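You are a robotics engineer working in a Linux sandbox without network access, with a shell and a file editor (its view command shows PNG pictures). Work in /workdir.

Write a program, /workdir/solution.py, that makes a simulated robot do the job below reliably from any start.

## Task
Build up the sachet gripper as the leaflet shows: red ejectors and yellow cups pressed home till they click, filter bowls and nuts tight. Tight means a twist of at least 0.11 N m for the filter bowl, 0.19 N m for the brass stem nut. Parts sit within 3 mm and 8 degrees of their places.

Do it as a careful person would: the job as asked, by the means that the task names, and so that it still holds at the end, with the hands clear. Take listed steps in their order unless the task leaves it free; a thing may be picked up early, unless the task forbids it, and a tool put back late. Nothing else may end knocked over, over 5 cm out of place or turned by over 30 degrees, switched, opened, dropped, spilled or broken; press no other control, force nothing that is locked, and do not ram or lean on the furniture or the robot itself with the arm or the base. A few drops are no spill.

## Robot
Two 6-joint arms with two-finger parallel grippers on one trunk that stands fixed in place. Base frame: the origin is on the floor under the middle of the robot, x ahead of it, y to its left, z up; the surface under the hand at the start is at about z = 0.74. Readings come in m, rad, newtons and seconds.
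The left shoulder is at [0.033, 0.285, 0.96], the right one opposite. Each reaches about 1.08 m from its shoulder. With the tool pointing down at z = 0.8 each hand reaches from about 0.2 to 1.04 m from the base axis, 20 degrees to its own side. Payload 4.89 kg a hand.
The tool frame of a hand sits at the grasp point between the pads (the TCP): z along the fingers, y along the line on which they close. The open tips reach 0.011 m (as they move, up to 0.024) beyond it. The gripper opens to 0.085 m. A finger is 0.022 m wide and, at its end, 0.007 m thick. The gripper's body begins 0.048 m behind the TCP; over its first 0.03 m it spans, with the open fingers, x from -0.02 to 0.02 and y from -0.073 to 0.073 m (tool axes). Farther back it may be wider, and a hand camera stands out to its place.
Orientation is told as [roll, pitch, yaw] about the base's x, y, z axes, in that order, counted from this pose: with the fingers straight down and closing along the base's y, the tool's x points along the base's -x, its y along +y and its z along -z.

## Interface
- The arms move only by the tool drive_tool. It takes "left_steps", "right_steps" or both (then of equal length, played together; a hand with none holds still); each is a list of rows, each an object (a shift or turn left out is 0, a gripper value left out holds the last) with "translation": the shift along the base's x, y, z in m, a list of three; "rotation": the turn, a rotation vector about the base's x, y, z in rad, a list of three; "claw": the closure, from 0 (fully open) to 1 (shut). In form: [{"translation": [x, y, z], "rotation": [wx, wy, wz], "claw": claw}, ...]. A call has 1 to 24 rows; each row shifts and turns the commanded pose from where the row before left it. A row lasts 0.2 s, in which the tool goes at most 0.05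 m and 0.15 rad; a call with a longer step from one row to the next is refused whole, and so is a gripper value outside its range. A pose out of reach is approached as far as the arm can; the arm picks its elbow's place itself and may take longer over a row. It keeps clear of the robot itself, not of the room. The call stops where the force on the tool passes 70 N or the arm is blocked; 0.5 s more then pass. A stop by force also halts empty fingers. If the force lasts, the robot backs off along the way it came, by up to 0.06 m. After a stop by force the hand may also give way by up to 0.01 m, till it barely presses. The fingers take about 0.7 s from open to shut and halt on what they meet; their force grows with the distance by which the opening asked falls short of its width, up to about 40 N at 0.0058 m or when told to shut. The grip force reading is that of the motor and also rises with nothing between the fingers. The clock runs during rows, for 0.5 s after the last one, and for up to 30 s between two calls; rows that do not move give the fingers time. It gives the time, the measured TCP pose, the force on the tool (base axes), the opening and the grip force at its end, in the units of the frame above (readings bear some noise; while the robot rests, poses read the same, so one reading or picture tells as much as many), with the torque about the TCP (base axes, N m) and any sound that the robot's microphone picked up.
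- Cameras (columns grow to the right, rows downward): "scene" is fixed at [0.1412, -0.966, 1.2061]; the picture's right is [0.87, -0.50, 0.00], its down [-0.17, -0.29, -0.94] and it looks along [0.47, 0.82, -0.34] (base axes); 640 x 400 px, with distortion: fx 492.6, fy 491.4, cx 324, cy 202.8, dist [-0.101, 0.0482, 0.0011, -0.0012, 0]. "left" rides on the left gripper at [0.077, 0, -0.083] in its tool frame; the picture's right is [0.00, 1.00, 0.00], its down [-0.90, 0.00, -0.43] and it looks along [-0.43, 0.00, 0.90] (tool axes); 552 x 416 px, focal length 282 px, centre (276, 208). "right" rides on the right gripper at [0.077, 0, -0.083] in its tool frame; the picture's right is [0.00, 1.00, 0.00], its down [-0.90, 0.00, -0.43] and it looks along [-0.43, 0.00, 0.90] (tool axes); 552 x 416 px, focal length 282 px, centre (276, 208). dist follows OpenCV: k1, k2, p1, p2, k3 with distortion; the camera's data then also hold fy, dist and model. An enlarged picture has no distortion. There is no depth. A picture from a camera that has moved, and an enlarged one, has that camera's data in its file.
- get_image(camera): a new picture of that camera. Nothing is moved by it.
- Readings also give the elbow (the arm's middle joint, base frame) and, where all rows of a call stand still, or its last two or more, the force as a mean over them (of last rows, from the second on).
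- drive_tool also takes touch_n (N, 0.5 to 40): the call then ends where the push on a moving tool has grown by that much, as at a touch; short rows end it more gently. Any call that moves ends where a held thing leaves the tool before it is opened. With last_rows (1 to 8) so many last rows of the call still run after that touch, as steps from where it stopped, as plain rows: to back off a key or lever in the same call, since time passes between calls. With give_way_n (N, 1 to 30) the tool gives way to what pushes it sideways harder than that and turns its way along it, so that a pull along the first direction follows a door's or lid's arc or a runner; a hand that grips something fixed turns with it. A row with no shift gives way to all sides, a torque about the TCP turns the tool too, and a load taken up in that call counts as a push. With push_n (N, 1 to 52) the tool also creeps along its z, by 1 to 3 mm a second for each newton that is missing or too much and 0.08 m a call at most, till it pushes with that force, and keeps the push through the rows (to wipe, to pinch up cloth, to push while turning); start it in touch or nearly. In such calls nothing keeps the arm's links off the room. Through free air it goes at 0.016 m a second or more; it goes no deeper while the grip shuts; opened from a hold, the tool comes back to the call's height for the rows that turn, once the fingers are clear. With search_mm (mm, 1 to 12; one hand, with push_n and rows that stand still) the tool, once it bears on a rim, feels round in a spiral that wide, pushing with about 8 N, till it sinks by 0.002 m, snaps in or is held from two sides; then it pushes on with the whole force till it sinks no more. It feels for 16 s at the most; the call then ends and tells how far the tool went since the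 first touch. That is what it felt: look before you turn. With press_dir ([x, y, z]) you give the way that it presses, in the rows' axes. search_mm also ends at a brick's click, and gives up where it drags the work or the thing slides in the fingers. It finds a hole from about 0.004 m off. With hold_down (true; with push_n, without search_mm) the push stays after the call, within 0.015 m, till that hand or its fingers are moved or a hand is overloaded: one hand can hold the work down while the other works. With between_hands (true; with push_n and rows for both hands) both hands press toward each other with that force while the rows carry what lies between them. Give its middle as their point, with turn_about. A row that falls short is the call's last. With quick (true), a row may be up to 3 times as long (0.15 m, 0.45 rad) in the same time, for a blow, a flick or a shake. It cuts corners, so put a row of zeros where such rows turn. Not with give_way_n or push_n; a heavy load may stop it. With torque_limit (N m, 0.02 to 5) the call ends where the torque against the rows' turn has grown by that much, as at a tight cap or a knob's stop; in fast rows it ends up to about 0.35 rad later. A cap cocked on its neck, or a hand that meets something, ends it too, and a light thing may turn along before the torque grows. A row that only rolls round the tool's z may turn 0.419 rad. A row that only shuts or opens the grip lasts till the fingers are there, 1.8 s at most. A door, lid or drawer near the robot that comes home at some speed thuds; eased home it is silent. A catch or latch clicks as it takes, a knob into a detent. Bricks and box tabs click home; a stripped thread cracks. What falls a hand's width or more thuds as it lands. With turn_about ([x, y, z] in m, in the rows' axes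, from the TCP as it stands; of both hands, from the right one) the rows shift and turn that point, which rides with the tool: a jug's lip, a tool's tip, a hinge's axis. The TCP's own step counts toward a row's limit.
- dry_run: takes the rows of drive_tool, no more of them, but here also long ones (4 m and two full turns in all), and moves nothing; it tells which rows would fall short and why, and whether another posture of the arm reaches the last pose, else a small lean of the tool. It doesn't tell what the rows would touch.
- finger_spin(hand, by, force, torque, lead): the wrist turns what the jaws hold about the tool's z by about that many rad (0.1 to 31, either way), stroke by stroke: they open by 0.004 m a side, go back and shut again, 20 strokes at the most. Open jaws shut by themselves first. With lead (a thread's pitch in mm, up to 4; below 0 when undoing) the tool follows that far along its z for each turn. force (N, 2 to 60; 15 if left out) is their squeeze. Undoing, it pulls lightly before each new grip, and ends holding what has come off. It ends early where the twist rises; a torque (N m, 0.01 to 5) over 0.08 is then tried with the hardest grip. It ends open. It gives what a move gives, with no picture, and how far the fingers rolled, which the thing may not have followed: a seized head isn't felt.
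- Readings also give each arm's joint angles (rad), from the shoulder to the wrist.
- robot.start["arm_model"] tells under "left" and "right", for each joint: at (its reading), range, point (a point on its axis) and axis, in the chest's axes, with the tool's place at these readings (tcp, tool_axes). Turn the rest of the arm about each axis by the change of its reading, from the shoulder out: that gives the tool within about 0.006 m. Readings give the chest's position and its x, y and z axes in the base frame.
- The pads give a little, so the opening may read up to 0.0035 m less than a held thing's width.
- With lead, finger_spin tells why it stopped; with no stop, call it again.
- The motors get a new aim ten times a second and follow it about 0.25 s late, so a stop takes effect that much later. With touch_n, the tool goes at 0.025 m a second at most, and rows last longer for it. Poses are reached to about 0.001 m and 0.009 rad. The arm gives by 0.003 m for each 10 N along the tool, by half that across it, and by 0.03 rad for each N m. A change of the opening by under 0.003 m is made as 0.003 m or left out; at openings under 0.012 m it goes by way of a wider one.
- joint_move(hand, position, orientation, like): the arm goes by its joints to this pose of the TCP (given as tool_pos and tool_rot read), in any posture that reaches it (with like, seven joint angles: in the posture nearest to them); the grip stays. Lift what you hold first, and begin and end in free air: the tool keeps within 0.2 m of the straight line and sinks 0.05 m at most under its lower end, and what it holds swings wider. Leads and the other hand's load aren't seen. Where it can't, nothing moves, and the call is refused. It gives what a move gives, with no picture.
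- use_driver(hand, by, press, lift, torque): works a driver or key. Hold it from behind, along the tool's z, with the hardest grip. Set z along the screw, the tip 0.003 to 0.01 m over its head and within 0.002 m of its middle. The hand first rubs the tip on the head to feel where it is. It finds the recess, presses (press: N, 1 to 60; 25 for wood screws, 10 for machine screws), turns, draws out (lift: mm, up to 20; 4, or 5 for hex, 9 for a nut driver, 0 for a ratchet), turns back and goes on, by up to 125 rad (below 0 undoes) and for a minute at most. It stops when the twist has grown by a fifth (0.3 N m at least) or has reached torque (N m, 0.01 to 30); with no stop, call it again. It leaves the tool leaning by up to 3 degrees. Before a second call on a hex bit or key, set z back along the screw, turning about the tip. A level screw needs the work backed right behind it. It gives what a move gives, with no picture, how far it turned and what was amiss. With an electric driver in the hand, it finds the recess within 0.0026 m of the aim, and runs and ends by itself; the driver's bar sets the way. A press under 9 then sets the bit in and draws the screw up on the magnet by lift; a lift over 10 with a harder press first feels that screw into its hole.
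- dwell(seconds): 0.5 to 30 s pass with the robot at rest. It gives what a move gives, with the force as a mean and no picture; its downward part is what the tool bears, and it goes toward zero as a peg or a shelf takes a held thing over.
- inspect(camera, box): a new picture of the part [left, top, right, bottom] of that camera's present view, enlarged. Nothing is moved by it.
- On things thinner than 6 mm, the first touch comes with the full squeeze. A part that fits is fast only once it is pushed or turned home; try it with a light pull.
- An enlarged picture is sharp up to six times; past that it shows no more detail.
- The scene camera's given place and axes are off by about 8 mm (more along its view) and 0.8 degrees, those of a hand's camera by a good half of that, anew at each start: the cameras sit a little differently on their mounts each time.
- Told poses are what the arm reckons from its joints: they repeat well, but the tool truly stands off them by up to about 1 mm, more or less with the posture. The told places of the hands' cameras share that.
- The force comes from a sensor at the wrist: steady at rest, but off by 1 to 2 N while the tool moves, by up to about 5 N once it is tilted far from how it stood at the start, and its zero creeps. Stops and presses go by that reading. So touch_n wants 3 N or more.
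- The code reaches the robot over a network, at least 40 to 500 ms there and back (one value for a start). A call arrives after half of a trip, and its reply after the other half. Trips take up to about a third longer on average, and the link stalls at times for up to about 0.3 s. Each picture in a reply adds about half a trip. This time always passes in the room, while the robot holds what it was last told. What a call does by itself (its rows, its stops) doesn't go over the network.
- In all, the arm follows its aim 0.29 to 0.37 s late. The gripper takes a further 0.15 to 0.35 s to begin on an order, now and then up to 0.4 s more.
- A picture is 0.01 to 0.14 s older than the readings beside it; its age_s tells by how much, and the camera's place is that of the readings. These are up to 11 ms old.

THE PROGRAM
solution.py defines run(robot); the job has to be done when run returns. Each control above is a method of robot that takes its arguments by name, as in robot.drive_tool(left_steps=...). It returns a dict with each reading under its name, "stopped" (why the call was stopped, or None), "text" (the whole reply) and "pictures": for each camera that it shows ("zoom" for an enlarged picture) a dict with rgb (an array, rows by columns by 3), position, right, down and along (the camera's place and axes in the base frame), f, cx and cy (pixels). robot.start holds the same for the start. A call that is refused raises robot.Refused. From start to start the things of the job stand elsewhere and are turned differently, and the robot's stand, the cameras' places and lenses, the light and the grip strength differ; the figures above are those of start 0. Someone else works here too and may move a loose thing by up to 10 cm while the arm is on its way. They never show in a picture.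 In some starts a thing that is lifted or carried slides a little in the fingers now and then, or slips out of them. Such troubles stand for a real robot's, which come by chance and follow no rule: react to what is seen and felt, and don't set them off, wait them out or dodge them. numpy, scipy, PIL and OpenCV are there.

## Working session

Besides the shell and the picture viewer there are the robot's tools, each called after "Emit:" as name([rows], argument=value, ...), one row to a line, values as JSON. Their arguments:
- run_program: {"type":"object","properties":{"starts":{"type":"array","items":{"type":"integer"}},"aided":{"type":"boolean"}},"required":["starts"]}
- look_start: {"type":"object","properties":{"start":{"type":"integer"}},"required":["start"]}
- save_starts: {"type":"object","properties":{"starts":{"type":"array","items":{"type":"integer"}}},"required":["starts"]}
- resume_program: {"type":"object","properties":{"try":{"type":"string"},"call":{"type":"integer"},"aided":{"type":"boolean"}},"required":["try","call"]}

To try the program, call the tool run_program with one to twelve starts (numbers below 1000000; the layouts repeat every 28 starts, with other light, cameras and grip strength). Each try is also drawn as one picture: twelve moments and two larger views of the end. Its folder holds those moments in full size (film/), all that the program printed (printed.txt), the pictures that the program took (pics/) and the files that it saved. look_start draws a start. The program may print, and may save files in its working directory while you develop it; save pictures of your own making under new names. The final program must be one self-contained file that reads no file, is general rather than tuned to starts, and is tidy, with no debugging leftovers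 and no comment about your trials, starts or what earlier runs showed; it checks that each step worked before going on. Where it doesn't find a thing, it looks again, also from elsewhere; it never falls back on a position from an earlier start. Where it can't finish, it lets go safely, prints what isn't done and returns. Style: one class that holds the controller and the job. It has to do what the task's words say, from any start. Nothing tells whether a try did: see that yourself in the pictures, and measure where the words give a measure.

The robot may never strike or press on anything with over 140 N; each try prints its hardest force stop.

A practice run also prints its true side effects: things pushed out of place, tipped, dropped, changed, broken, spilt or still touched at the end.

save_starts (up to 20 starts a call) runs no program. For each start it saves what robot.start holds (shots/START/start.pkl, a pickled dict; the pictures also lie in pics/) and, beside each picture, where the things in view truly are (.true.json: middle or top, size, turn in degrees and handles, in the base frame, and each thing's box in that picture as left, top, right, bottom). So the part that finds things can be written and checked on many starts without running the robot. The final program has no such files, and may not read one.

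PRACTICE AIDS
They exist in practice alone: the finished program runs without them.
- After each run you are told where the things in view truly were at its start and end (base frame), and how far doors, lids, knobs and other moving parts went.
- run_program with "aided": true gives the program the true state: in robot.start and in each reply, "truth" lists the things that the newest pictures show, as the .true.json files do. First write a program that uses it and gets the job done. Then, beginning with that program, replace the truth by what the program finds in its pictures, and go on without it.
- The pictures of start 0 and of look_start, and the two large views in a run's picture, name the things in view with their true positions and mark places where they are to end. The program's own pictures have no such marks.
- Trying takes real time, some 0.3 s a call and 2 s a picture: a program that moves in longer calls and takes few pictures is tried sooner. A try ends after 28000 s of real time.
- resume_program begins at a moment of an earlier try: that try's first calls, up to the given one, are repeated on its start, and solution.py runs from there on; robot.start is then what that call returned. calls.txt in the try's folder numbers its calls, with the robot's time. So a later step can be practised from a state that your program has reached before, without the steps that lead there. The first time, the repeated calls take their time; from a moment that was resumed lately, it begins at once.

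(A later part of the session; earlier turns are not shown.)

```bash
cd /workdir && diff -ru src_v5_final1 src | head -500
```

```text
diff -ru src_v5_final1/a_head.py src/a_head.py
--- src_v5_final1/a_head.py	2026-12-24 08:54:52.182939114 +0000
+++ src/a_head.py	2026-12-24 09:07:20.832199181 +0000
@@ -37,6 +37,8 @@
 WRIST = 2.85                            # roll used to either side
 LEAN = (-0.58, 0.99)                    # the tool's pitch, camera low and high: a quarter turn
 PITCHES = (0.0, -0.2, 0.2, -0.4, 0.4, 0.7, *LEAN)
+SHOVE = 0.015                           # a shove is up to three times as long
+CRAMPED = 20                            # the cost from which the hand may brush something
 DOWN = np.diag([-1.0, 1.0, -1.0])
 UP = np.array([0.0, 0.0, 1.0])
 SIDE = {"left": 1.0, "right": -1.0}
@@ -129,9 +131,9 @@
 
     @staticmethod
     def thing(kind, foot, axes=np.eye(3), doubt=False):
-        """doubt: how it lies is not known yet; tried: the grasps that failed on it."""
+        """doubt: how it lies is not known yet; tried: failed grasps; shoved: past directions."""
         return SimpleNamespace(kind=kind, foot=np.array(foot, float), axes=axes, doubt=doubt,
-                               examined=False, sure=0.0, worth=0.0, tried=[])
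+                               examined=False, sure=0.0, worth=0.0, tried=[], shoved=[])
 
     def body(self, thing):
         kind = thing.kind
diff -ru src_v5_final1/f_plan.py src/f_plan.py
--- src_v5_final1/f_plan.py	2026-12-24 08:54:52.183349394 +0000
+++ src/f_plan.py	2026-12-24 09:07:20.831635821 +0000
@@ -117,16 +117,24 @@
             yield 0, min(kind.height / 2 - kind.grip, rise - 0.0015) * UP, None
         work, lean, next_rise = self.outcome(kind, tilt, pitch)
         wide = [layer for layer in kind.layers if layer.radius > kind.radius - 0.0006]
-        spine = np.arange(wide[-1].low, wide[0].high, 0.0005) - kind.height / 2
         if tilt is None:
-            spine, tilt = np.arange(-1, 1, 0.05) * kind.layers[-1].radius, 0
-        across, along = np.outer([-np.sin(tilt - pitch), -np.cos(tilt - pitch)], spine)
-        for offset in across.mean() + np.arange(-6, 7) * 0.004:
+            across = along = np.zeros(1)
+            offsets, caps = np.arange(-10, 11) * 0.002, (0.008, 0.001, -0.001, -0.003)
+        else:
+            spine = np.arange(wide[-1].low, wide[0].high, 0.0005) - kind.height / 2
+            across, along = np.outer([-np.sin(tilt - pitch), -np.cos(tilt - pitch)], spine)
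+            offsets, caps = np.arange(-6, 7) * 0.004, (0.008, 0.001)
+        for offset in across.mean() + offsets:
             deepest = min((height - 0.0015 + offset * np.sin(angle) - PAD * abs(np.sin(angle)))
                           / np.cos(angle) for angle, height in ((pitch, rise), (lean, next_rise)))
-            for depth in {min(deepest, along.mean() + cap) for cap in (0.008, 0.001)}:
-                contact = 0.0005 * np.sum((np.abs(across - offset) < PAD - 0.001)
-                                          & (along < depth - 0.001))
+            for depth in {min(deepest, along.mean() + cap) for cap in caps}:
+                if tilt is None:    # the pads need some of the ends, or else some of the axis
+                    short = np.array([abs(offset) - PAD, -depth])
+                    contact = kind.layers[-1].radius - max(
+                        short.max(), np.hypot(*short) if short.min() > 0 else -1)
+                else:
+                    contact = 0.0005 * np.sum((np.abs(across - offset) < PAD - 0.001)
+                                              & (along < depth - 0.001))
                 if contact >= 0.0035:
                     yield (work + 2 * abs(pitch) + 150 * max(0.012 - contact, 0)
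                            + 30 * abs(offset - across.mean()), np.array([offset, 0, depth]), lean)
@@ -160,11 +168,12 @@
                     if handicap + extra >= limit:
                         break
                     gap = width + play
-                    cost = handicap + extra + self.crowding(obstacles, tips, axes, gap, wrist)
+                    crowding = self.crowding(obstacles, tips, axes, gap, wrist)
+                    cost = handicap + extra + crowding
                     if cost < limit:
                         limit, best = cost, SimpleNamespace(
                             cost=cost, yaw=yaw, pitch=pitch, lean=lean, width=width, gap=gap,
-                            offset=tcp - part.foot, ready=ready)
+                            offset=tcp - part.foot, ready=ready, cramped=crowding > CRAMPED)
         return best
 
     def plan_route(self, part, indices, limit=np.inf):
@@ -194,6 +203,79 @@
             key=lambda way: way[2][0] - 50 * (self.middle(way[0])[2] > DECK))
         return part, index, hand, grasp
 
+    # ------------------------------------------------------------- ways to shove
+
+    def is_easy(self, hand, part):
+        """Whether that hand has room to take the part."""
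+        grasp = self.plan_grasp(hand, part, CRAMPED + 5)
+        return grasp is not None and not grasp.cramped
+
+    def slides(self, hand, part, points, way):
+        """The shifts, from none on, that a part makes unhindered as it is pushed that way.
+
+        They keep it on the deck or on the bench, and take it no further under the block.
+        """
+        rolls = np.cross(UP, part.axes[:, 2]) * (not part.kind.length)
+        if 0.35 < abs(rolls @ way) < 0.8:       # half rolling, half sliding: it could go anywhere
+            return []
+        way = rolls / (rolls @ way) if abs(rolls @ way) > 0.5 else way
+        middle, shifts = self.middle(part), np.outer(np.arange(4) * SHOVE, way)
+        core = middle + 0.7 * (self.body(part) - middle)
+        inside = np.min([BLOCK.radius, BLOCK.length]
+                        - np.abs(self.in_block(self.site(hand), middle + shifts)), 1)
+        safe = (inside > 0.015 if middle[2] > DECK else
+                self.in_work_area(hand, middle + shifts) & (inside < max(inside[0] + 0.001, -0.02)))
+        for count, shift in enumerate(shifts[1:], 1):
+            faces = ConvexHull(np.vstack([core, core + shift])).equations
+            if not safe[count] or np.any((points @ faces[:, :3].T + faces[:, 3]).max(1) < 0):
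+                return shifts[:count]
+        return shifts
+
+    def strokes(self, part, way, axes):
+        """Where shut fingertips can begin to push a part that way, dearer if they meet it askew."""
+        shell, middle, floor = self.shell(part), self.middle(part), self.floor(part)
+        path = middle + np.outer(np.arange(-0.03, 0.03, 0.003), way)
+        heights = {0.002, 0.008, shell[:, 2].max() - floor - 0.005}
+        for height, offset in product(heights, np.arange(-5, 6) * 0.005):
+            tips = np.r_[middle[:2], floor + height + PAD * abs(axes[2, 0])]
+            tips += offset * np.cross(UP, way)
+            askew = np.clip(self.clearance(path, tips, axes, 0), 0, 0.012)
+            tips -= (0.025 + np.ptp(shell @ way) / 2) * way
+            for _ in range(4):
+                tips += (min(self.clearance(shell, tips, axes, 0), 0.02) - 0.003) * way
+            if self.clearance(shell, tips + 0.012 * way, axes, 0) < -0.003:
+                yield 400 * askew + 30 * abs(offset) + 50 * height, tips
+
+    def plan_shove(self, hand, part):
+        """The best stroke, or None, for pushing an unlisted part to where it is easier to take."""
+        obstacles, best, limit, ends = self.obstacles(hand, part), None, 60, {}
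+        for angle in np.arange(16) * np.pi / 8:
+            way = self.turn(angle)[:, 0]
+            shifts = self.slides(hand, part, obstacles[0], way)
+            for pitch, yaw in product(PITCHES, angle + np.arange(4) * np.pi / 2):
+                axes = self.turn(yaw, pitch) @ DOWN
+                for extra, tips in self.strokes(part, way, axes) if len(shifts) > 1 else ():
+                    base = extra + 2 * abs(pitch) + 4 * part.shoved.count(angle)
+                    tcp = tips - self.tip(0) * axes[:, 2]
+                    ready = tcp - max(DECK + 0.035 - tips[2], 0.02) / np.cos(pitch) * axes[:, 2]
+                    posture = base < limit and self.posture(
+                        hand, (tcp, ready, np.r_[ready[:2], HOVER]), pitch, yaw)
+                    worst = 0
+                    for count, shift in enumerate(shifts) if posture else ():
+                        worst = max(worst, self.crowding(obstacles, tips + count * SHOVE * way,
+                                                         axes, 0, posture[1]))
+                        if base + worst >= limit or worst > CRAMPED:
+                            break
+                        if count and (angle, count) not in ends:
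+                            moved = self.thing(part.kind, part.foot + shift, part.axes)
+                            ends[angle, count] = 0 if self.is_easy(hand, moved) else 30 - count
+                        cost = base + worst + ends.get((angle, count), np.inf)
+                        if cost < limit:
+                            limit, best = cost, SimpleNamespace(
+                                cost=cost, yaw=posture[0], pitch=pitch, angle=angle, ready=ready,
+                                begin=tcp, shift=(count * SHOVE + 0.003) * way)
+        return best
+
     # ------------------------------------------------------------ ways to let go
 
     def plan_release(self, part, yaw, pitch, obstacles):
diff -ru src_v5_final1/g_job.py src/g_job.py
--- src_v5_final1/g_job.py	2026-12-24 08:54:52.183483154 +0000
+++ src/g_job.py	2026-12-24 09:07:20.833003491 +0000
@@ -136,6 +136,26 @@
         part.sure, part.examined = 1.0, part.kind is PLATE
         self.loose.append(part)
 
+    def shove(self, part):
+        """Pushes a part along, slowly, with the shut fingers; False if there is no way to."""
+        hand = self.nearer_hand(self.middle(part))
+        self.forget(part)
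+        stroke = self.plan_shove(hand, part)
+        self.loose.append(part)
+        self.trace("shove", hand, part, stroke, stroke and stroke.shift)
+        if stroke is None:
+            return False
+        if (self.travel(hand, np.r_[stroke.ready[:2], HOVER], stroke.yaw, stroke.pitch, 0)
+                and not self.move(hand, stroke.ready, touch_n=8)):
+            if not self.move(hand, stroke.begin, step=0.01, touch_n=5):
+                self.move(hand, stroke.begin + stroke.shift, step=0.003, touch_n=6)
+                part.foot = part.foot + (self.tcp(hand) - stroke.begin) * [0.7, 0.7, 0]
+            self.move(hand, self.tcp(hand) + stroke.ready - stroke.begin, step=0.02)
+        self.withdraw(hand)
+        part.doubt, part.tried = True, []
+        part.shoved.append(stroke.angle)
+        return True
+
     # ------------------------------------------------------------------ fitting
 
     def height(self):
@@ -318,6 +338,46 @@
         else:
             self.leave(part)
 
+    def fetch(self, hand, part, grasp):
+        """Takes a part and lifts it; True if it then hangs in the fingers."""
+        if not self.pick(hand, part, grasp):
+            return False
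+        if self.lift():
+            return True
+        self.finish_stuck(part)
+        return False
+
+    def blocker(self, part):
+        """A loose part, easy to take, that keeps the hands from another one; None if none does."""
+        everything, found = self.loose, None
+        apart = [np.linalg.norm(self.middle(other) - self.middle(part)) for other in everything]
+        for other in (everything[k] for k in np.argsort(apart) if 0 < apart[k] < 0.1):
+            if other.kind is not PLATE and any(self.is_easy(hand, other) for hand in SIDE):
+                self.forget(other)
+                if any(self.is_easy(hand, part) for hand in SIDE):
+                    found = other
+                    break
+        self.loose = everything
+        return found
+
+    def make_room(self, part, grasp):
+        """For a part that is hard to take: moves a neighbour away or, failing that, shoves it.
+
+        False if the grasp is to be tried as it is.
+        """
+        cramped = grasp is None or grasp.cramped
+        other = self.blocker(part) if cramped else None
+        self.trace("blocker", cramped, other)
+        if other is None:
+            spent = grasp is None or len(part.tried) >= (1 if cramped else 3)
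+            return spent and self.shove(part)
+        _, index, hand, grasp = self.choose([other], [0])
+        if other.doubt:
+            self.examine(other)
+        elif self.fetch(hand, other, grasp):
+            self.set_down(index)
+        return True
+
     def advance(self, kind):
         """One move toward having all parts of that kind fitted."""
         parts = self.parts(kind)[:len(self.missing(kind))]
@@ -329,18 +389,15 @@
         else:
             part, index, hand, grasp = self.choose(parts, self.missing(kind))
             try:
-                if grasp is None:
-                    part.doubt = True
-                elif self.pick(hand, part, grasp):
-                    if self.lift():
+                if not self.make_room(part, grasp):
+                    part.doubt = grasp is None
+                    if grasp and self.fetch(hand, part, grasp):
                         self.deliver(index)
-                    else:
-                        self.finish_stuck(part)
             except self.Dropped:
                 self.trace("dropped")
-                near = self.carried()
+                lost, near = self.load.kind, self.carried()
                 self.let_go()
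-                self.search(kind, near)
+                self.search(lost, near)
         self.count_seated(kind)
 
     def retire(self):
@@ -363,7 +420,7 @@
                     count = len(self.done)
                     self.advance(kind)
                     fruitless = 0 if len(self.done) > count else fruitless + 1
-                    if fruitless > 24:
+                    if fruitless > 36:
                         raise self.GiveUp(f"a {kind.name} could not be fitted")
         except (self.GiveUp, self.robot.Refused) as reason:
             print(f"Stopped: {reason}. Not fitted:", ", ".join(
```

```bash
cd /workdir && cat src/a_head.py src/b_motion.py
```

```text
"""Builds up the sachet gripper with two arms and their hand cameras.

The order is the leaflet's: ejectors, filter elements, filter bowls, spacer
sleeves, backing plate, stem nuts, cups.  A part that has fallen, or that can
only be taken with a leaning hand, is first stood on a free spot of the bench.
Lengths are in m, angles in rad.
"""
from collections import Counter, namedtuple
from contextlib import suppress
from functools import lru_cache
from itertools import permutations, product
from types import SimpleNamespace

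import cv2
import numpy as np
from scipy import ndimage
from scipy.optimize import least_squares, minimize
from scipy.spatial import ConvexHull, KDTree
from scipy.spatial.transform import Rotation

BENCH = 0.74
BENCH_TINT = np.array([0.9, 1.0, 0.97], np.float32)
CELL = 0.004                            # the map of the bench
CELLS = np.stack(np.meshgrid(np.arange(0.1, 1.04, CELL), np.arange(-0.9, 0.7, CELL)), -1)
DECK = BENCH + 0.055                    # top of the manifold block
PITCH, ROW = 0.085, 0.042               # between stations, between rows
MARKS = np.array([(x, k * PITCH, z) for k in (-1, 0, 1)        # bosses and holes
                  for x, z in ((ROW, 0.005), (0, -0.0005))])
PLATE_REST = 0.012                      # height of the rests on which the plate waits

CLEAR = DECK + 0.09                     # what travels stays above this height
HOVER = CLEAR + 0.03
OPEN, PAD = 0.085, 0.011                # widest gap, half a finger's width
REACH = (0.27, 0.86)                    # easy range from an arm's first axis
LENS = np.array([0.077, 0.0, -0.083])   # the hand camera in the tool frame, and its axes
LENS_AXES = np.array([[0, -0.9028, -0.43], [1, 0, 0], [0, -0.43, 0.9028]])
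WRIST = 2.85                            # roll used to either side
LEAN = (-0.58, 0.99)                    # the tool's pitch, camera low and high: a quarter turn
PITCHES = (0.0, -0.2, 0.2, -0.4, 0.4, 0.7, *LEAN)
SHOVE = 0.015                           # a shove is up to three times as long
CRAMPED = 20                            # the cost from which the hand may brush something
DOWN = np.diag([-1.0, 1.0, -1.0])
UP = np.array([0.0, 0.0, 1.0])
SIDE = {"left": 1.0, "right": -1.0}
HUES = {"red": (2, 17), "orange": (26, 10), "brass": (45, 10), "yellow": (67, 17),
        "green": (146, 17), "blue": (210, 17)}                 # middle and width, in degrees

# A thing is a stack of layers, the most telling first.  With a (half) length it is a
# slab and its radius is half its width.
# grip: the fingertips above its foot; row: where it goes on the block;
# entry, rest, seat: its foot above the deck where it meets its counterpart, where it
# stops under a light push, and when it is home;
# lead: of its thread; torque: the twist, in N m, from which it counts as tight.
Layer = namedtuple("Layer", "colour radius low high")
Kind = namedtuple("Kind", "name radius height layers length grip row entry rest seat lead torque",
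                  defaults=[0.0] * 8)
BLOCK = Kind("block", 0.06, 0.022, (), 0.11)
PEDESTAL = Kind("pedestal", 0.035, 0.033, (), 0.055)
FLANGE = Kind("flange", 0.05, 0.006, (), 0.072)
BOSS = Kind("boss", 0.01, 0.01, ())
STEM = Kind("stem", 0.005, 0.06, (Layer("white", 0.005, 0, 0.06),))
EJECTOR = Kind("ejector", 0.008, 0.036,
               (Layer("red", 0.008, 0.016, 0.036), Layer("brass", 0.0055, 0, 0.016)),
               grip=0.021, row=0, entry=0.0, rest=-0.004, seat=-0.016)
FILTER = Kind("filter element", 0.006, 0.036, (Layer("white", 0.006, 0, 0.036),),
              grip=0.018, row=1, entry=0.01, rest=0.0, seat=0.0)
BOWL = Kind("filter bowl", 0.0145, 0.05,
            (Layer("blue", 0.0145, 0.038, 0.05), Layer("clear", 0.014, 0, 0.038)),
            grip=0.033, row=1, entry=0.036, rest=0.006, seat=0.0, lead=0.002, torque=0.11)
SLEEVE = Kind("spacer sleeve", 0.01, 0.022, (Layer("orange", 0.01, 0, 0.022),),
              grip=0.006, row=-1, entry=0.06, rest=0.0, seat=0.0)
PLATE = Kind("backing plate", 0.017, 0.008, (Layer("green", 0.017, 0, 0.008),), 0.108,
             grip=0.0, row=-1, entry=0.06, rest=0.022, seat=0.022)
NUT = Kind("stem nut", 0.013, 0.014,
           (Layer("brass", 0.013, 0.003, 0.014), Layer("brass", 0.009, 0, 0.003)),
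           grip=0.0045, row=-1, entry=0.06, rest=0.039, seat=0.03, lead=0.0015, torque=0.19)
CUP = Kind("cup", 0.014, 0.03,
           (Layer("yellow", 0.014, 0, 0.018), Layer("white", 0.0125, 0.018, 0.03)),
           grip=0.004, row=-1, entry=0.06, rest=0.058, seat=0.046)
STEPS = (EJECTOR, FILTER, BOWL, SLEEVE, PLATE, NUT, CUP)


class SachetGripperJob:
    """The controller and the job."""

    class GiveUp(Exception):
        """The job cannot be finished."""

    class Dropped(Exception):
        """The load has left the fingers."""

    def __init__(self, robot):
        self.robot = robot
        self.state = dict(robot.start)
        chest = np.array(robot.start["chest position"])
        self.pivot = {hand: chest + robot.start["arm_model"][hand]["point"][0] for hand in SIDE}
        self.mount = {hand: np.zeros(7) for hand in SIDE}   # shift, turn, focal error
        self.pitch = {hand: 0.0 for hand in SIDE}
        self.tint = {}
        self.sites = {}         # hand -> the block's x, y, yaw as that hand sees it
        self.leaflet = np.zeros((0, 2))                     # points along its foot
        self.bare = np.zeros(CELLS.shape[:2], bool)         # where the bench has been seen
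        self.loose = []
        self.done = []          # (kind, station)
        self.misses = Counter()     # (hand, kind, station) -> failed tries
        self.active = None
        self.load = None

    # ---------------------------------------------------------------- geometry

    @staticmethod
    def turn(yaw, pitch=0.0):
        """The rotation that pitches about y and then yaws about z."""
        cy, sy, cp, sp = np.cos(yaw), np.sin(yaw), np.cos(pitch), np.sin(pitch)
        return np.array([[cy * cp, -sy, cy * sp], [sy * cp, cy, sy * sp], [-sp, 0, cp]])

    @staticmethod
    def wrap(angle, period=2 * np.pi):
        return (angle + period / 2) % period - period / 2

    @staticmethod
    def prism(radius, low, high, length=0.0):
        """The corners of a cylinder or, given a length, of a slab with cut corners."""
        if length:
            rim = [(i * x, j * y) for x, y in ((length - 0.008, radius), (length, radius - 0.008))
                   for i in (1, -1) for j in (1, -1)]
        else:
            angle = np.linspace(0, 2 * np.pi, 40, endpoint=False)
            rim = radius * np.c_[np.cos(angle), np.sin(angle)]
        return np.vstack([np.c_[rim, np.full(len(rim), level)] for level in (low, high)])

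    @staticmethod
    def thing(kind, foot, axes=np.eye(3), doubt=False):
        """doubt: how it lies is not known yet; tried: failed grasps; shoved: past directions."""
        return SimpleNamespace(kind=kind, foot=np.array(foot, float), axes=axes, doubt=doubt,
                               examined=False, sure=0.0, worth=0.0, tried=[], shoved=[])

    def body(self, thing):
        kind = thing.kind
        return self.prism(kind.radius, 0, kind.height, kind.length) @ thing.axes.T + thing.foot

    @staticmethod
    def middle(thing):
        return thing.foot + thing.axes[:, 2] * thing.kind.height / 2

    @staticmethod
    def upright(thing):
        return thing.axes[2, 2] > 0.999

    def site(self, hand):
        return self.sites.get(hand, next(iter(self.sites.values())))

    def on_block(self, site, points):
        """Block coordinates (origin on the deck's middle) to base coordinates."""
        return np.asarray(points) @ self.turn(site[2]).T + [site[0], site[1], DECK]

    def in_block(self, site, points):
        return (np.asarray(points)[..., :2] - site[:2]) @ self.turn(site[2])[:2, :2]

    def block_distance(self, hand, points):
        outside = np.abs(self.in_block(self.site(hand), points)) - [BLOCK.radius, BLOCK.length]
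        return np.linalg.norm(np.maximum(outside, 0), axis=-1)

    def mounted(self, hand, kind, place):
        site = self.site(hand)
        return self.thing(kind, self.on_block(site, place), self.turn(site[2] + np.pi / 2))

    def station(self, hand, kind, index):
        """A part as it is to end."""
        return self.mounted(hand, kind, [kind.row * ROW, index * PITCH, kind.seat])

    def fixtures(self, hand):
        """The block first, then what it stands on and all that is fitted to it."""
        places = [(BLOCK, [0, 0, -BLOCK.height])]
        places += [(kind, [0, 0, BENCH - DECK]) for kind in (PEDESTAL, FLANGE)]
        places += [(kind, [x, index * PITCH, 0])
                   for kind, x in ((STEM, -ROW), (BOSS, ROW)) for index in (-1, 0, 1)]
        return ([self.mounted(hand, *place) for place in places]
                + [self.station(hand, *entry) for entry in self.done])

    # ------------------------------------------------------------------ motion

    def tcp(self, hand):
        return np.array(self.state[hand + "_tool_pos"], float)

    def axes(self, hand):
        return Rotation.from_euler("xyz", self.state[hand + "_tool_rot"]).as_matrix() @ DOWN

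    def gap(self, hand):
        return self.state[hand + "_finger_gap"]

    def twist(self, hand):
        return self.state[hand + "_moment"][2]

    @staticmethod
    def tip(gap):
        """How far the fingertips reach beyond the TCP; they swing on an arc."""
        return np.sqrt(0.0575 ** 2 - (gap / 2 - 0.0055) ** 2) - 0.033

    def heading(self, hand, point, pitch=0.0, yaw=0.0):
        """The tool's yaw at that point with the wrist in the middle of its range."""
        dx, dy, _ = point + 0.242 * self.turn(yaw, pitch)[:, 2] - self.pivot[hand]
        return np.arctan2(dy, dx) + SIDE[hand] * np.arcsin(min(0.134 / np.hypot(dx, dy), 1))

    def yaw(self, hand):
        """The tool's yaw, counted on past half a turn as the wrist is wound."""
        joints = self.state[hand + "_joint angles"]
        wound = SIDE[hand] * (joints[6] - joints[0])
        return wound + self.wrap(self.state[hand + "_tool_rot"][2] - wound)

    def wrist(self, hand, point, pitch=0.0, yaw=0.0):
        """Where the forearm ends at that pose; None if the arm cannot take it with ease."""
        back = self.turn(yaw, pitch)[:, 2]
        ahead, aside, _ = self.turn(self.heading(hand, point, pitch, yaw)).T
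        link = np.cross(aside, back)
        wrist = point + 0.242 * back - 0.1 * link / np.linalg.norm(link)
        out, up = (wrist - self.pivot[hand]) @ ahead, wrist[2] - self.pivot[hand][2]
        free = wrist[2] > BENCH + 0.12 and (pitch == 0 or wrist[0] > 0.24)    # of bench and trunk
        return wrist if free and out > 0.13 and np.hypot(out, up) < 0.803 else None

    def within_reach(self, hand, point):
        """The nearest point for looking that is easy to reach and short of the leaflet."""
        point = np.array(point, float)
        beside = np.abs(self.leaflet[:, 1] - point[1]) < 0.08
        point[0] = min(point[0], self.leaflet[beside, 0].min(initial=9) - 0.02)
        arm = (point - self.pivot[hand]) * [1, 1, 0]
        length = np.linalg.norm(arm)
        return point + arm * (np.clip(length, *REACH) / length - 1)

    def nearer_hand(self, point):
        return min(SIDE, key=lambda hand: np.linalg.norm(point - self.pivot[hand])
                   + 0.15 * (hand != self.active))

    def drive(self, hand, rows, **options):
        """Plays rows, watching the load; returns why they were stopped, or None."""
        for first in range(0, len(rows), 24):
            reply = self.robot.drive_tool(**{hand + "_steps": rows[first:first + 24]}, **options)
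            self.state.update(reply)
            if self.load is not None and self.load.hand == hand:
                self.load.clicked |= "snap" in reply["text"]
                if self.gap(hand) < self.load.width - 0.003:
                    raise self.Dropped
            if reply["stopped"]:
                break
        return reply["stopped"]

    @staticmethod
    def claw(gap):
        return {"claw": float(np.clip(1 - gap / OPEN, 0, 1))}

    def move(self, hand, *points, yaw=None, pitch=None, gap=None, step=0.048, **options):
        """Straight lines through the points; the tool turns on the last of them."""
        at, axes = self.tcp(hand), self.axes(hand)
        begin = np.array([self.yaw(hand), self.state[hand + "_tool_rot"][1]])
        self.pitch[hand] = self.pitch[hand] if pitch is None else pitch
        swing = np.array([begin[0] if yaw is None else yaw, self.pitch[hand]]) - begin
        rows = []
        for number, point in enumerate(points, 1):
            last = number == len(points)
            count = int(max(1, np.ceil(np.linalg.norm(point - at) / step),
                            last * np.ceil(np.linalg.norm(swing) / 0.135)))
            for k in range(1, count + 1):
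                aim = self.turn(*(begin + last * swing * k / count)) @ DOWN
                rows.append({"translation": ((point - at) / count).tolist(),
                             "rotation": Rotation.from_matrix(aim @ axes.T).as_rotvec().tolist()})
                axes = aim
            rows += [] if last else [{}]
            at = np.asarray(point, float)
        if gap is not None:
            rows[-count].update(self.claw(gap))
        return self.drive(hand, rows, **options)

    def roll(self, hand, angle, step, before=(), **options):
        count = int(np.ceil(abs(angle) / step))
        return self.drive(hand, [*before] + [{"rotation": [0, 0, angle / count]}] * count,
                          **options)

    def travel(self, hand, point, yaw=None, pitch=0.0, gap=None):
        """Goes to a point over the top of everything; True if the tool got there.

        The other arm makes way first.  A strong lean is taken up and given up on the spot.
        """
        if self.active not in (None, hand):
            self.park(self.active)
        self.active = hand
        point = np.asarray(point, float)
        yaw = self.yaw(hand) if yaw is None else yaw
        middle = self.heading(hand, point, pitch, yaw)
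        yaw = np.clip(yaw, middle - WRIST, middle + WRIST)
        level = min(point[2], HOVER + 0.035)
        if self.tcp(hand)[2] < level - 0.012:
            self.move(hand, np.r_[self.tcp(hand)[:2], level])
        if abs(self.pitch[hand]) > 0.45:
            self.move(hand, self.tcp(hand), pitch=0.0)
        if abs(pitch) > 0.45:
            self.move(hand, point, yaw=yaw, pitch=0.0, gap=gap)
        for _ in range(2):
            self.move(hand, point, yaw=yaw, pitch=pitch, gap=gap)
            askew = Rotation.from_matrix(self.axes(hand).T @ self.turn(yaw, pitch) @ DOWN)
            if np.linalg.norm(self.tcp(hand) - point) < 0.006 and askew.magnitude() < 0.04:
                return True
        return False

    def park(self, hand):
        self.active = hand
        self.travel(hand, [0.4, 0.6 * SIDE[hand], 1.05], 0.8 * SIDE[hand])
        self.active = None
```

```bash
cd /workdir && cat src/f_plan.py
```

```text
    # ------------------------------------------------------------ room to grasp

    @staticmethod
    @lru_cache
    def surface(kind):
        """Points all over a kind of thing, about its foot."""
        half = np.array([kind.length or kind.radius, kind.radius, kind.height / 2])
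        grid = np.array(list(product(*(np.linspace(-1, 1, 2 * int(size / 0.006) + 3)
                                       for size in half))))
        grid = grid[np.abs(grid).max(1) == 1]
        if not kind.length:
            grid[:, :2] *= (np.abs(grid[:, :2]).max(1) / (np.hypot(*grid.T[:2]) + 1e-9))[:, None]
        return (grid + UP) * half

    def shell(self, *things):
        return np.vstack([np.zeros((0, 3))] + [self.surface(thing.kind) @ thing.axes.T + thing.foot
                                               for thing in things])

    def floor(self, part):
        """The level under which the fingers must not reach for a part."""
        return BENCH if part.kind is PLATE else max(self.body(part)[:, 2].min(), BENCH)

    def obstacles(self, hand, part):
        """Points round a part: on what is known to be there, and on what may be."""
        block, *things = self.fixtures(hand) + [other for other in self.loose if other is not part]
        known = np.vstack([self.shell(*(thing for thing in things if not thing.doubt))] + [
            np.insert(self.leaflet + [0.3 * rise, 0], 2, BENCH + rise, 1)
            for rise in np.arange(0, 0.22, 0.01)])
        unknown = np.vstack([self.shell(*(thing for thing in things if thing.doubt)),
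                             np.insert(CELLS[::2, ::2][~self.bare[::2, ::2]], 2, BENCH + 0.015, 1)])
        rim = ConvexHull(self.body(part)[:, :2]).equations
        known, unknown = (points[(points[:, :2] @ rim[:, :2].T + rim[:, 2]).max(1) > margin]
                          for points, margin in ((known, 0.001), (unknown, 0.005)))
        return [points[(np.linalg.norm(points - part.foot, axis=1) < 0.35)
                       & (points[:, 2] > self.floor(part) + 0.001)]
                for points in (np.vstack([known, self.shell(block)]), unknown)]

    @staticmethod
    def clearance(points, tips, axes, gap):
        """The least distance from the points to the hand, as it comes in along its own z."""
        half = gap / 2
        boxes = np.array([  # x from, x to, y to either side, from this far behind the tips on
            (-PAD, PAD, half + 0.009, 0.0), (-PAD, PAD, half + 0.016, 0.015),
            (-0.014, 0.014, half + 0.033, 0.034), (-0.02, 0.02, half + 0.02, 0.038),
            (-0.02, 0.02, 0.073, 0.06), (-0.039, 0.039, 0.045, 0.09), (0.04, 0.105, 0.02, 0.087),
            (-0.065, 0.065, 0.065, 0.17)])
        local = (points[points[:, 2] > tips[2] - PAD * abs(axes[2, 0]) - 0.004] - tips) @ axes
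        x, y, z = local[(np.abs(local - [0.02, 0, -0.2]) < [0.1, 0.088, 0.215]).all(1)].T[..., None]
        out = np.stack([np.maximum(boxes[:, 0] - x, x - boxes[:, 1]), np.abs(y) - boxes[:, 2],
                        boxes[:, 3] + z])
        apart = np.where((out > 0).any(0), np.linalg.norm(np.maximum(out, 0), axis=0), out.max(0))
        return apart.min(initial=1.0)

    def crowding(self, obstacles, tips, axes, gap, wrist):
        """The cost of having little room: high if the hand may brush something, infinite if hit."""
        known, unknown = (self.clearance(points, tips, axes, gap) for points in obstacles)
        if known < -0.004 or np.sum((obstacles[0] - wrist) ** 2, 1).min(initial=1) < 0.075 ** 2:
            return np.inf
        return 15 * (known < 0) + sum(
            weight * (150 * max(0.012 - room, 0) + 1500 * max(0.004 - room, 0))
            for weight, room in ((1, known), (0.5, max(unknown, -0.004))))

    def posture(self, hand, points, pitch, yaw):
        """That yaw as the wrist takes it, and the wrist's place, at the first of the points.

        None if the arm cannot hold the tool so at all of them.
        """
        middle = self.heading(hand, points[0], pitch, yaw)
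        roll = self.wrap(yaw - middle)
        if abs(roll) > WRIST - 0.6 * pitch ** 2:
            return None
        wrists = [self.wrist(hand, point, pitch, yaw) for point in points]
        return None if any(wrist is None for wrist in wrists) else (middle + roll, wrists[0])

    def serves(self, hand, kind, point):
        """Whether that hand can bring a part down there, pointing straight down."""
        return self.wrist(hand, np.r_[point[:2], CLEAR + kind.grip + self.tip(0)]) is not None

    # ------------------------------------------------------------ ways to grasp

    def sides(self, part):
        """The ways to close on a part: tool yaws, its tilt as seen from them, where, and a cost.

        The tilt is None for closing on its two ends.
        """
        kind, axis, middle = part.kind, part.axes[:, 2], self.middle(part)
        lengthwise = np.arctan2(*part.axes[1::-1, 0 if kind is PLATE else 2])
        if kind is not PLATE and abs(axis[2]) > 0.995:
            yield np.arange(36) * np.pi / 18, np.pi * (axis[2] < 0), middle, 0
            return
        for yaw in (lengthwise, lengthwise + np.pi):
            tilt = np.arctan2(axis @ self.turn(yaw)[:, 0], axis[2])
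            for shift in (0, 0.02, -0.02, 0.035, -0.035, 0.06, -0.06) if kind is PLATE else (0,):
                yield [yaw], tilt, middle + shift * part.axes[:, 0], 30 * abs(shift)
        if kind is not PLATE and abs(axis[2]) < 0.25:
            yield lengthwise + np.array([0.5, -0.5]) * np.pi, None, middle, 1

    def outcome(self, kind, tilt, pitch):
        """The best rest to which the hand can turn a part: work left, pitch, middle's height."""
        if tilt is None:
            return 8, 0.0, kind.radius
        rests = [(3, 0, kind.height / 2),
                 (3 if len(kind.layers) == 1 else 13, np.pi, kind.height / 2)]
        rests += [(8, side * np.pi / 2, kind.radius) for side in (1, -1) if kind is not PLATE]
        leans = [(work, pitch + self.wrap(aim - tilt), rise) for work, aim, rise in rests]
        return min(((work, np.clip(lean, *LEAN), rise) for work, lean, rise in leans
                    if LEAN[0] - 0.08 < lean < LEAN[1] + 0.08), default=(np.inf, 0.0, 0.0))

    def holds(self, kind, tilt, pitch, rise):
        """Where the fingertips may be, from the middle of a part that is so high off its floor.

        Gives the cost, the tips in tool axes, and the pitch for putting the part down again,
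        which is None if it can be fitted as it is held.
        """
        if pitch == 0 and tilt is not None and abs(tilt) < 0.03:
            yield 0, min(kind.height / 2 - kind.grip, rise - 0.0015) * UP, None
        work, lean, next_rise = self.outcome(kind, tilt, pitch)
        wide = [layer for layer in kind.layers if layer.radius > kind.radius - 0.0006]
        if tilt is None:
            across = along = np.zeros(1)
            offsets, caps = np.arange(-10, 11) * 0.002, (0.008, 0.001, -0.001, -0.003)
        else:
            spine = np.arange(wide[-1].low, wide[0].high, 0.0005) - kind.height / 2
            across, along = np.outer([-np.sin(tilt - pitch), -np.cos(tilt - pitch)], spine)
            offsets, caps = np.arange(-6, 7) * 0.004, (0.008, 0.001)
        for offset in across.mean() + offsets:
            deepest = min((height - 0.0015 + offset * np.sin(angle) - PAD * abs(np.sin(angle)))
                          / np.cos(angle) for angle, height in ((pitch, rise), (lean, next_rise)))
            for depth in {min(deepest, along.mean() + cap) for cap in caps}:
                if tilt is None:    # the pads need some of the ends, or else some of the axis
                    short = np.array([abs(offset) - PAD, -depth])
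                    contact = kind.layers[-1].radius - max(
                        short.max(), np.hypot(*short) if short.min() > 0 else -1)
                else:
                    contact = 0.0005 * np.sum((np.abs(across - offset) < PAD - 0.001)
                                              & (along < depth - 0.001))
                if contact >= 0.0035:
                    yield (work + 2 * abs(pitch) + 150 * max(0.012 - contact, 0)
                           + 30 * abs(offset - across.mean()), np.array([offset, 0, depth]), lean)

    def plan_grasp(self, hand, part, limit=np.inf):
        """The best way, if any costs less than limit, for that hand to take a part."""
        kind, best = part.kind, None
        obstacles, floor = self.obstacles(hand, part), self.floor(part)
        ways = [(cost + extra, yaws, pitch, centre, offset, lean,
                 2 * kind.radius if tilt is not None else kind.height)
                for yaws, tilt, centre, extra in self.sides(part) for pitch in PITCHES
                for cost, offset, lean in self.holds(kind, tilt, pitch, centre[2] - floor)]
        for base, yaws, pitch, centre, offset, lean, width in sorted(ways, key=lambda way: way[0]):
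            for yaw in yaws if base < limit else ():
                axes = self.turn(yaw, pitch) @ DOWN
                tips = centre + axes @ offset
                tcp = tips - self.tip(width) * axes[:, 2]
                back = (max(0.035, (DECK + PAD - tips[2]) / np.cos(pitch)) if pitch
                        else self.body(part)[:, 2].max() + 0.012 - tips[2])
                ready = tcp - back * axes[:, 2]
                posture = self.posture(hand, (tcp, ready, np.r_[ready[:2], HOVER]), pitch, yaw)
                if posture is None:
                    continue
                yaw, wrist = posture
                sight = centre - 0.04 * self.turn(yaw)[:, 0]
                handicap = (base + 0.15 * abs(yaw - self.yaw(hand))
                            + 1.5 * (centre[2] < DECK and self.block_distance(hand, sight) < 0.012)
                            + 5 * sum(abs(self.wrap(yaw - old.yaw)) + abs(pitch - old.pitch) < 0.5
                                      for old in part.tried))
                for play, extra in ((0.018, 0), (0.009, 0.7), (0.005, 4)):
                    if handicap + extra >= limit:
                        break
                    gap = width + play
                    crowding = self.crowding(obstacles, tips, axes, gap, wrist)
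                    cost = handicap + extra + crowding
                    if cost < limit:
                        limit, best = cost, SimpleNamespace(
                            cost=cost, yaw=yaw, pitch=pitch, lean=lean, width=width, gap=gap,
                            offset=tcp - part.foot, ready=ready, cramped=crowding > CRAMPED)
        return best

    def plan_route(self, part, indices, limit=np.inf):
        """For each station: the cost, the hand and the grasp with which the part best begins."""
        routes = {index: (1e3, None, None) for index in indices}
        for hand in sorted(SIDE, key=lambda hand: np.linalg.norm(part.foot - self.pivot[hand])):
            grasp = self.plan_grasp(hand, part, limit)
            for index in indices if grasp else ():
                goal = self.station(hand, part.kind, index).foot
                cost = (grasp.cost + 0.5 * (hand != self.active) + np.linalg.norm(part.foot - goal)
                        + 4 * (grasp.lean is None and not self.serves(hand, part.kind, goal))
                        + 2 * self.misses[hand, part.kind, index])
                routes[index] = min(routes[index], (cost, hand, grasp), key=lambda route: route[0])
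                limit = min(limit, max(route[0] for route in routes.values()))
        return routes

    def choose(self, parts, indices):
        """The next part, station, hand and grasp, such that the rest go as directly as they can.

        What lies on the block is in the way, and goes first.
        """
        routes = [self.plan_route(part, indices) for part in parts]
        order = min(permutations(indices, len(parts)),
                    key=lambda order: sum(route[index][0] for route, index in zip(routes, order)))
        part, index, (_, hand, grasp) = min(
            ((part, index, route[index]) for part, index, route in zip(parts, order, routes)),
            key=lambda way: way[2][0] - 50 * (self.middle(way[0])[2] > DECK))
        return part, index, hand, grasp

    # ------------------------------------------------------------- ways to shove

    def is_easy(self, hand, part):
        """Whether that hand has room to take the part."""
        grasp = self.plan_grasp(hand, part, CRAMPED + 5)
        return grasp is not None and not grasp.cramped

    def slides(self, hand, part, points, way):
        """The shifts, from none on, that a part makes unhindered as it is pushed that way.

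        They keep it on the deck or on the bench, and take it no further under the block.
        """
        rolls = np.cross(UP, part.axes[:, 2]) * (not part.kind.length)
        if 0.35 < abs(rolls @ way) < 0.8:       # half rolling, half sliding: it could go anywhere
            return []
        way = rolls / (rolls @ way) if abs(rolls @ way) > 0.5 else way
        middle, shifts = self.middle(part), np.outer(np.arange(4) * SHOVE, way)
        core = middle + 0.7 * (self.body(part) - middle)
        inside = np.min([BLOCK.radius, BLOCK.length]
                        - np.abs(self.in_block(self.site(hand), middle + shifts)), 1)
        safe = (inside > 0.015 if middle[2] > DECK else
                self.in_work_area(hand, middle + shifts) & (inside < max(inside[0] + 0.001, -0.02)))
        for count, shift in enumerate(shifts[1:], 1):
            faces = ConvexHull(np.vstack([core, core + shift])).equations
            if not safe[count] or np.any((points @ faces[:, :3].T + faces[:, 3]).max(1) < 0):
                return shifts[:count]
        return shifts

    def strokes(self, part, way, axes):
        """Where shut fingertips can begin to push a part that way, dearer if they meet it askew."""
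        shell, middle, floor = self.shell(part), self.middle(part), self.floor(part)
        path = middle + np.outer(np.arange(-0.03, 0.03, 0.003), way)
        heights = {0.002, 0.008, shell[:, 2].max() - floor - 0.005}
        for height, offset in product(heights, np.arange(-5, 6) * 0.005):
            tips = np.r_[middle[:2], floor + height + PAD * abs(axes[2, 0])]
            tips += offset * np.cross(UP, way)
            askew = np.clip(self.clearance(path, tips, axes, 0), 0, 0.012)
            tips -= (0.025 + np.ptp(shell @ way) / 2) * way
            for _ in range(4):
                tips += (min(self.clearance(shell, tips, axes, 0), 0.02) - 0.003) * way
            if self.clearance(shell, tips + 0.012 * way, axes, 0) < -0.003:
                yield 400 * askew + 30 * abs(offset) + 50 * height, tips

    def plan_shove(self, hand, part):
        """The best stroke, or None, for pushing an unlisted part to where it is easier to take."""
        obstacles, best, limit, ends = self.obstacles(hand, part), None, 60, {}
        for angle in np.arange(16) * np.pi / 8:
            way = self.turn(angle)[:, 0]
            shifts = self.slides(hand, part, obstacles[0], way)
            for pitch, yaw in product(PITCHES, angle + np.arange(4) * np.pi / 2):
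                axes = self.turn(yaw, pitch) @ DOWN
                for extra, tips in self.strokes(part, way, axes) if len(shifts) > 1 else ():
                    base = extra + 2 * abs(pitch) + 4 * part.shoved.count(angle)
                    tcp = tips - self.tip(0) * axes[:, 2]
                    ready = tcp - max(DECK + 0.035 - tips[2], 0.02) / np.cos(pitch) * axes[:, 2]
                    posture = base < limit and self.posture(
                        hand, (tcp, ready, np.r_[ready[:2], HOVER]), pitch, yaw)
                    worst = 0
                    for count, shift in enumerate(shifts) if posture else ():
                        worst = max(worst, self.crowding(obstacles, tips + count * SHOVE * way,
                                                         axes, 0, posture[1]))
                        if base + worst >= limit or worst > CRAMPED:
                            break
                        if count and (angle, count) not in ends:
                            moved = self.thing(part.kind, part.foot + shift, part.axes)
                            ends[angle, count] = 0 if self.is_easy(hand, moved) else 30 - count
                        cost = base + worst + ends.get((angle, count), np.inf)
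                        if cost < limit:
                            limit, best = cost, SimpleNamespace(
                                cost=cost, yaw=posture[0], pitch=pitch, angle=angle, ready=ready,
                                begin=tcp, shift=(count * SHOVE + 0.003) * way)
        return best

    # ------------------------------------------------------------ ways to let go

    def plan_release(self, part, yaw, pitch, obstacles):
        """The cost of leaving the load as that part lies, and the yaw as the wrist takes it."""
        load, axes = self.load, self.turn(yaw, pitch) @ DOWN
        tcp = part.foot - axes @ load.foot
        posture = self.posture(load.hand, (tcp, np.r_[tcp[:2], load.level]), pitch, yaw)
        if posture is None:
            return np.inf, None
        yaw, wrist = posture
        return 0.15 * abs(yaw - self.yaw(load.hand)) + self.crowding(
            obstacles, tcp + self.tip(load.width) * axes[:, 2], axes, load.width + 0.01, wrist), yaw

    def plan_fitting(self, goal):
        """The tool's yaw for fitting the load there; None if this hand has no way to."""
        obstacles = self.obstacles(self.load.hand, goal)
        yaws = (self.site(self.load.hand)[2] + np.array([0.5, -0.5]) * np.pi if goal.kind is PLATE
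                else np.arange(24) * np.pi / 12)
        cost, yaw = min((self.plan_release(goal, yaw, 0.0, obstacles) for yaw in yaws),
                        key=lambda option: option[0])
        return yaw if cost < np.inf else None

    def laid(self, spot, yaw, pitch):
        """The load as it would lie on the bench at that spot, with the tool so turned."""
        axes = self.turn(yaw, pitch) @ DOWN @ self.load.axes
        part = self.thing(self.load.kind, np.zeros(3), axes)
        part.foot = np.r_[spot - self.middle(part)[:2], BENCH - self.body(part)[:, 2].min()]
        return part

    def free_spots(self, index):
        """Empty places, with their cost, that a hand which serves that station can reach too."""
        hand, kind = self.load.hand, self.load.kind
        takers = [other for other in SIDE
                  if self.serves(other, kind, self.station(other, kind, index).foot)]
        spots = CELLS[::6, ::6][ndimage.binary_erosion(self.bare, iterations=7)[::6, ::6]]
        spots = spots[self.in_work_area(hand, spots) & (self.block_distance(hand, spots) > 0.05)]
        taken = np.vstack([self.shell(*self.fixtures(hand), *self.loose)[:, :2], self.leaflet])
        costs = (np.linalg.norm(spots - self.tcp(hand)[:2], axis=1)
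                 + 15 * np.maximum(0.07 + kind.length / 2 - KDTree(taken).query(spots)[0], 0))
        return [(costs[k], spots[k]) for k in np.argsort(costs) if self.serves(hand, kind, spots[k])
                and any(self.serves(other, kind, spots[k]) for other in takers)]

    def plan_rest(self, index, pitch):
        """The load as it best waits on the bench for its next grasp, and the tool's yaw there."""
        best = (np.inf, None, None)
        for tries, (handicap, spot) in enumerate(self.free_spots(index)[:60]):
            if best[0] < 100 and tries >= 8:
                break
            here = self.thing(BOSS, np.r_[spot, BENCH])
            obstacles = self.obstacles(self.load.hand, here)
            taken = KDTree(np.vstack([*obstacles, np.zeros(3)])[:, :2])
            for quarter in np.arange(16).reshape(4, 4) * np.pi / 8:
                parts = {yaw: self.laid(spot, yaw, pitch) for yaw in quarter}
                cost, yaw, part = min((
                    (*self.plan_release(part, yaw, pitch, obstacles), part)
                    for yaw, part in parts.items()
                    if taken.query(self.shell(part)[:, :2])[0].min() > 0.012),
                    key=lambda option: option[0], default=(np.inf, None, None))
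                cost += handicap
                if cost < best[0]:
                    cost += self.plan_route(self.righted(part), [index], best[0] - cost)[index][0]
                    best = min(best, (cost, part, yaw), key=lambda rest: rest[0])
        if best[1] is None:
            raise self.GiveUp("there is no free place on the bench")
        return best[1:]

    def righted(self, part):
        """A part that was put down, as it will come to rest."""
        kind, rise = part.kind, part.axes[2, 2]
        if rise > 0.9 or rise < -0.9 and len(kind.layers) == 1:
            return self.thing(kind, np.r_[self.middle(part)[:2], BENCH],
                              self.turn(np.arctan2(*part.axes[1::-1, 0])))
        return self.thing(kind, part.foot, part.axes, doubt=True)
```

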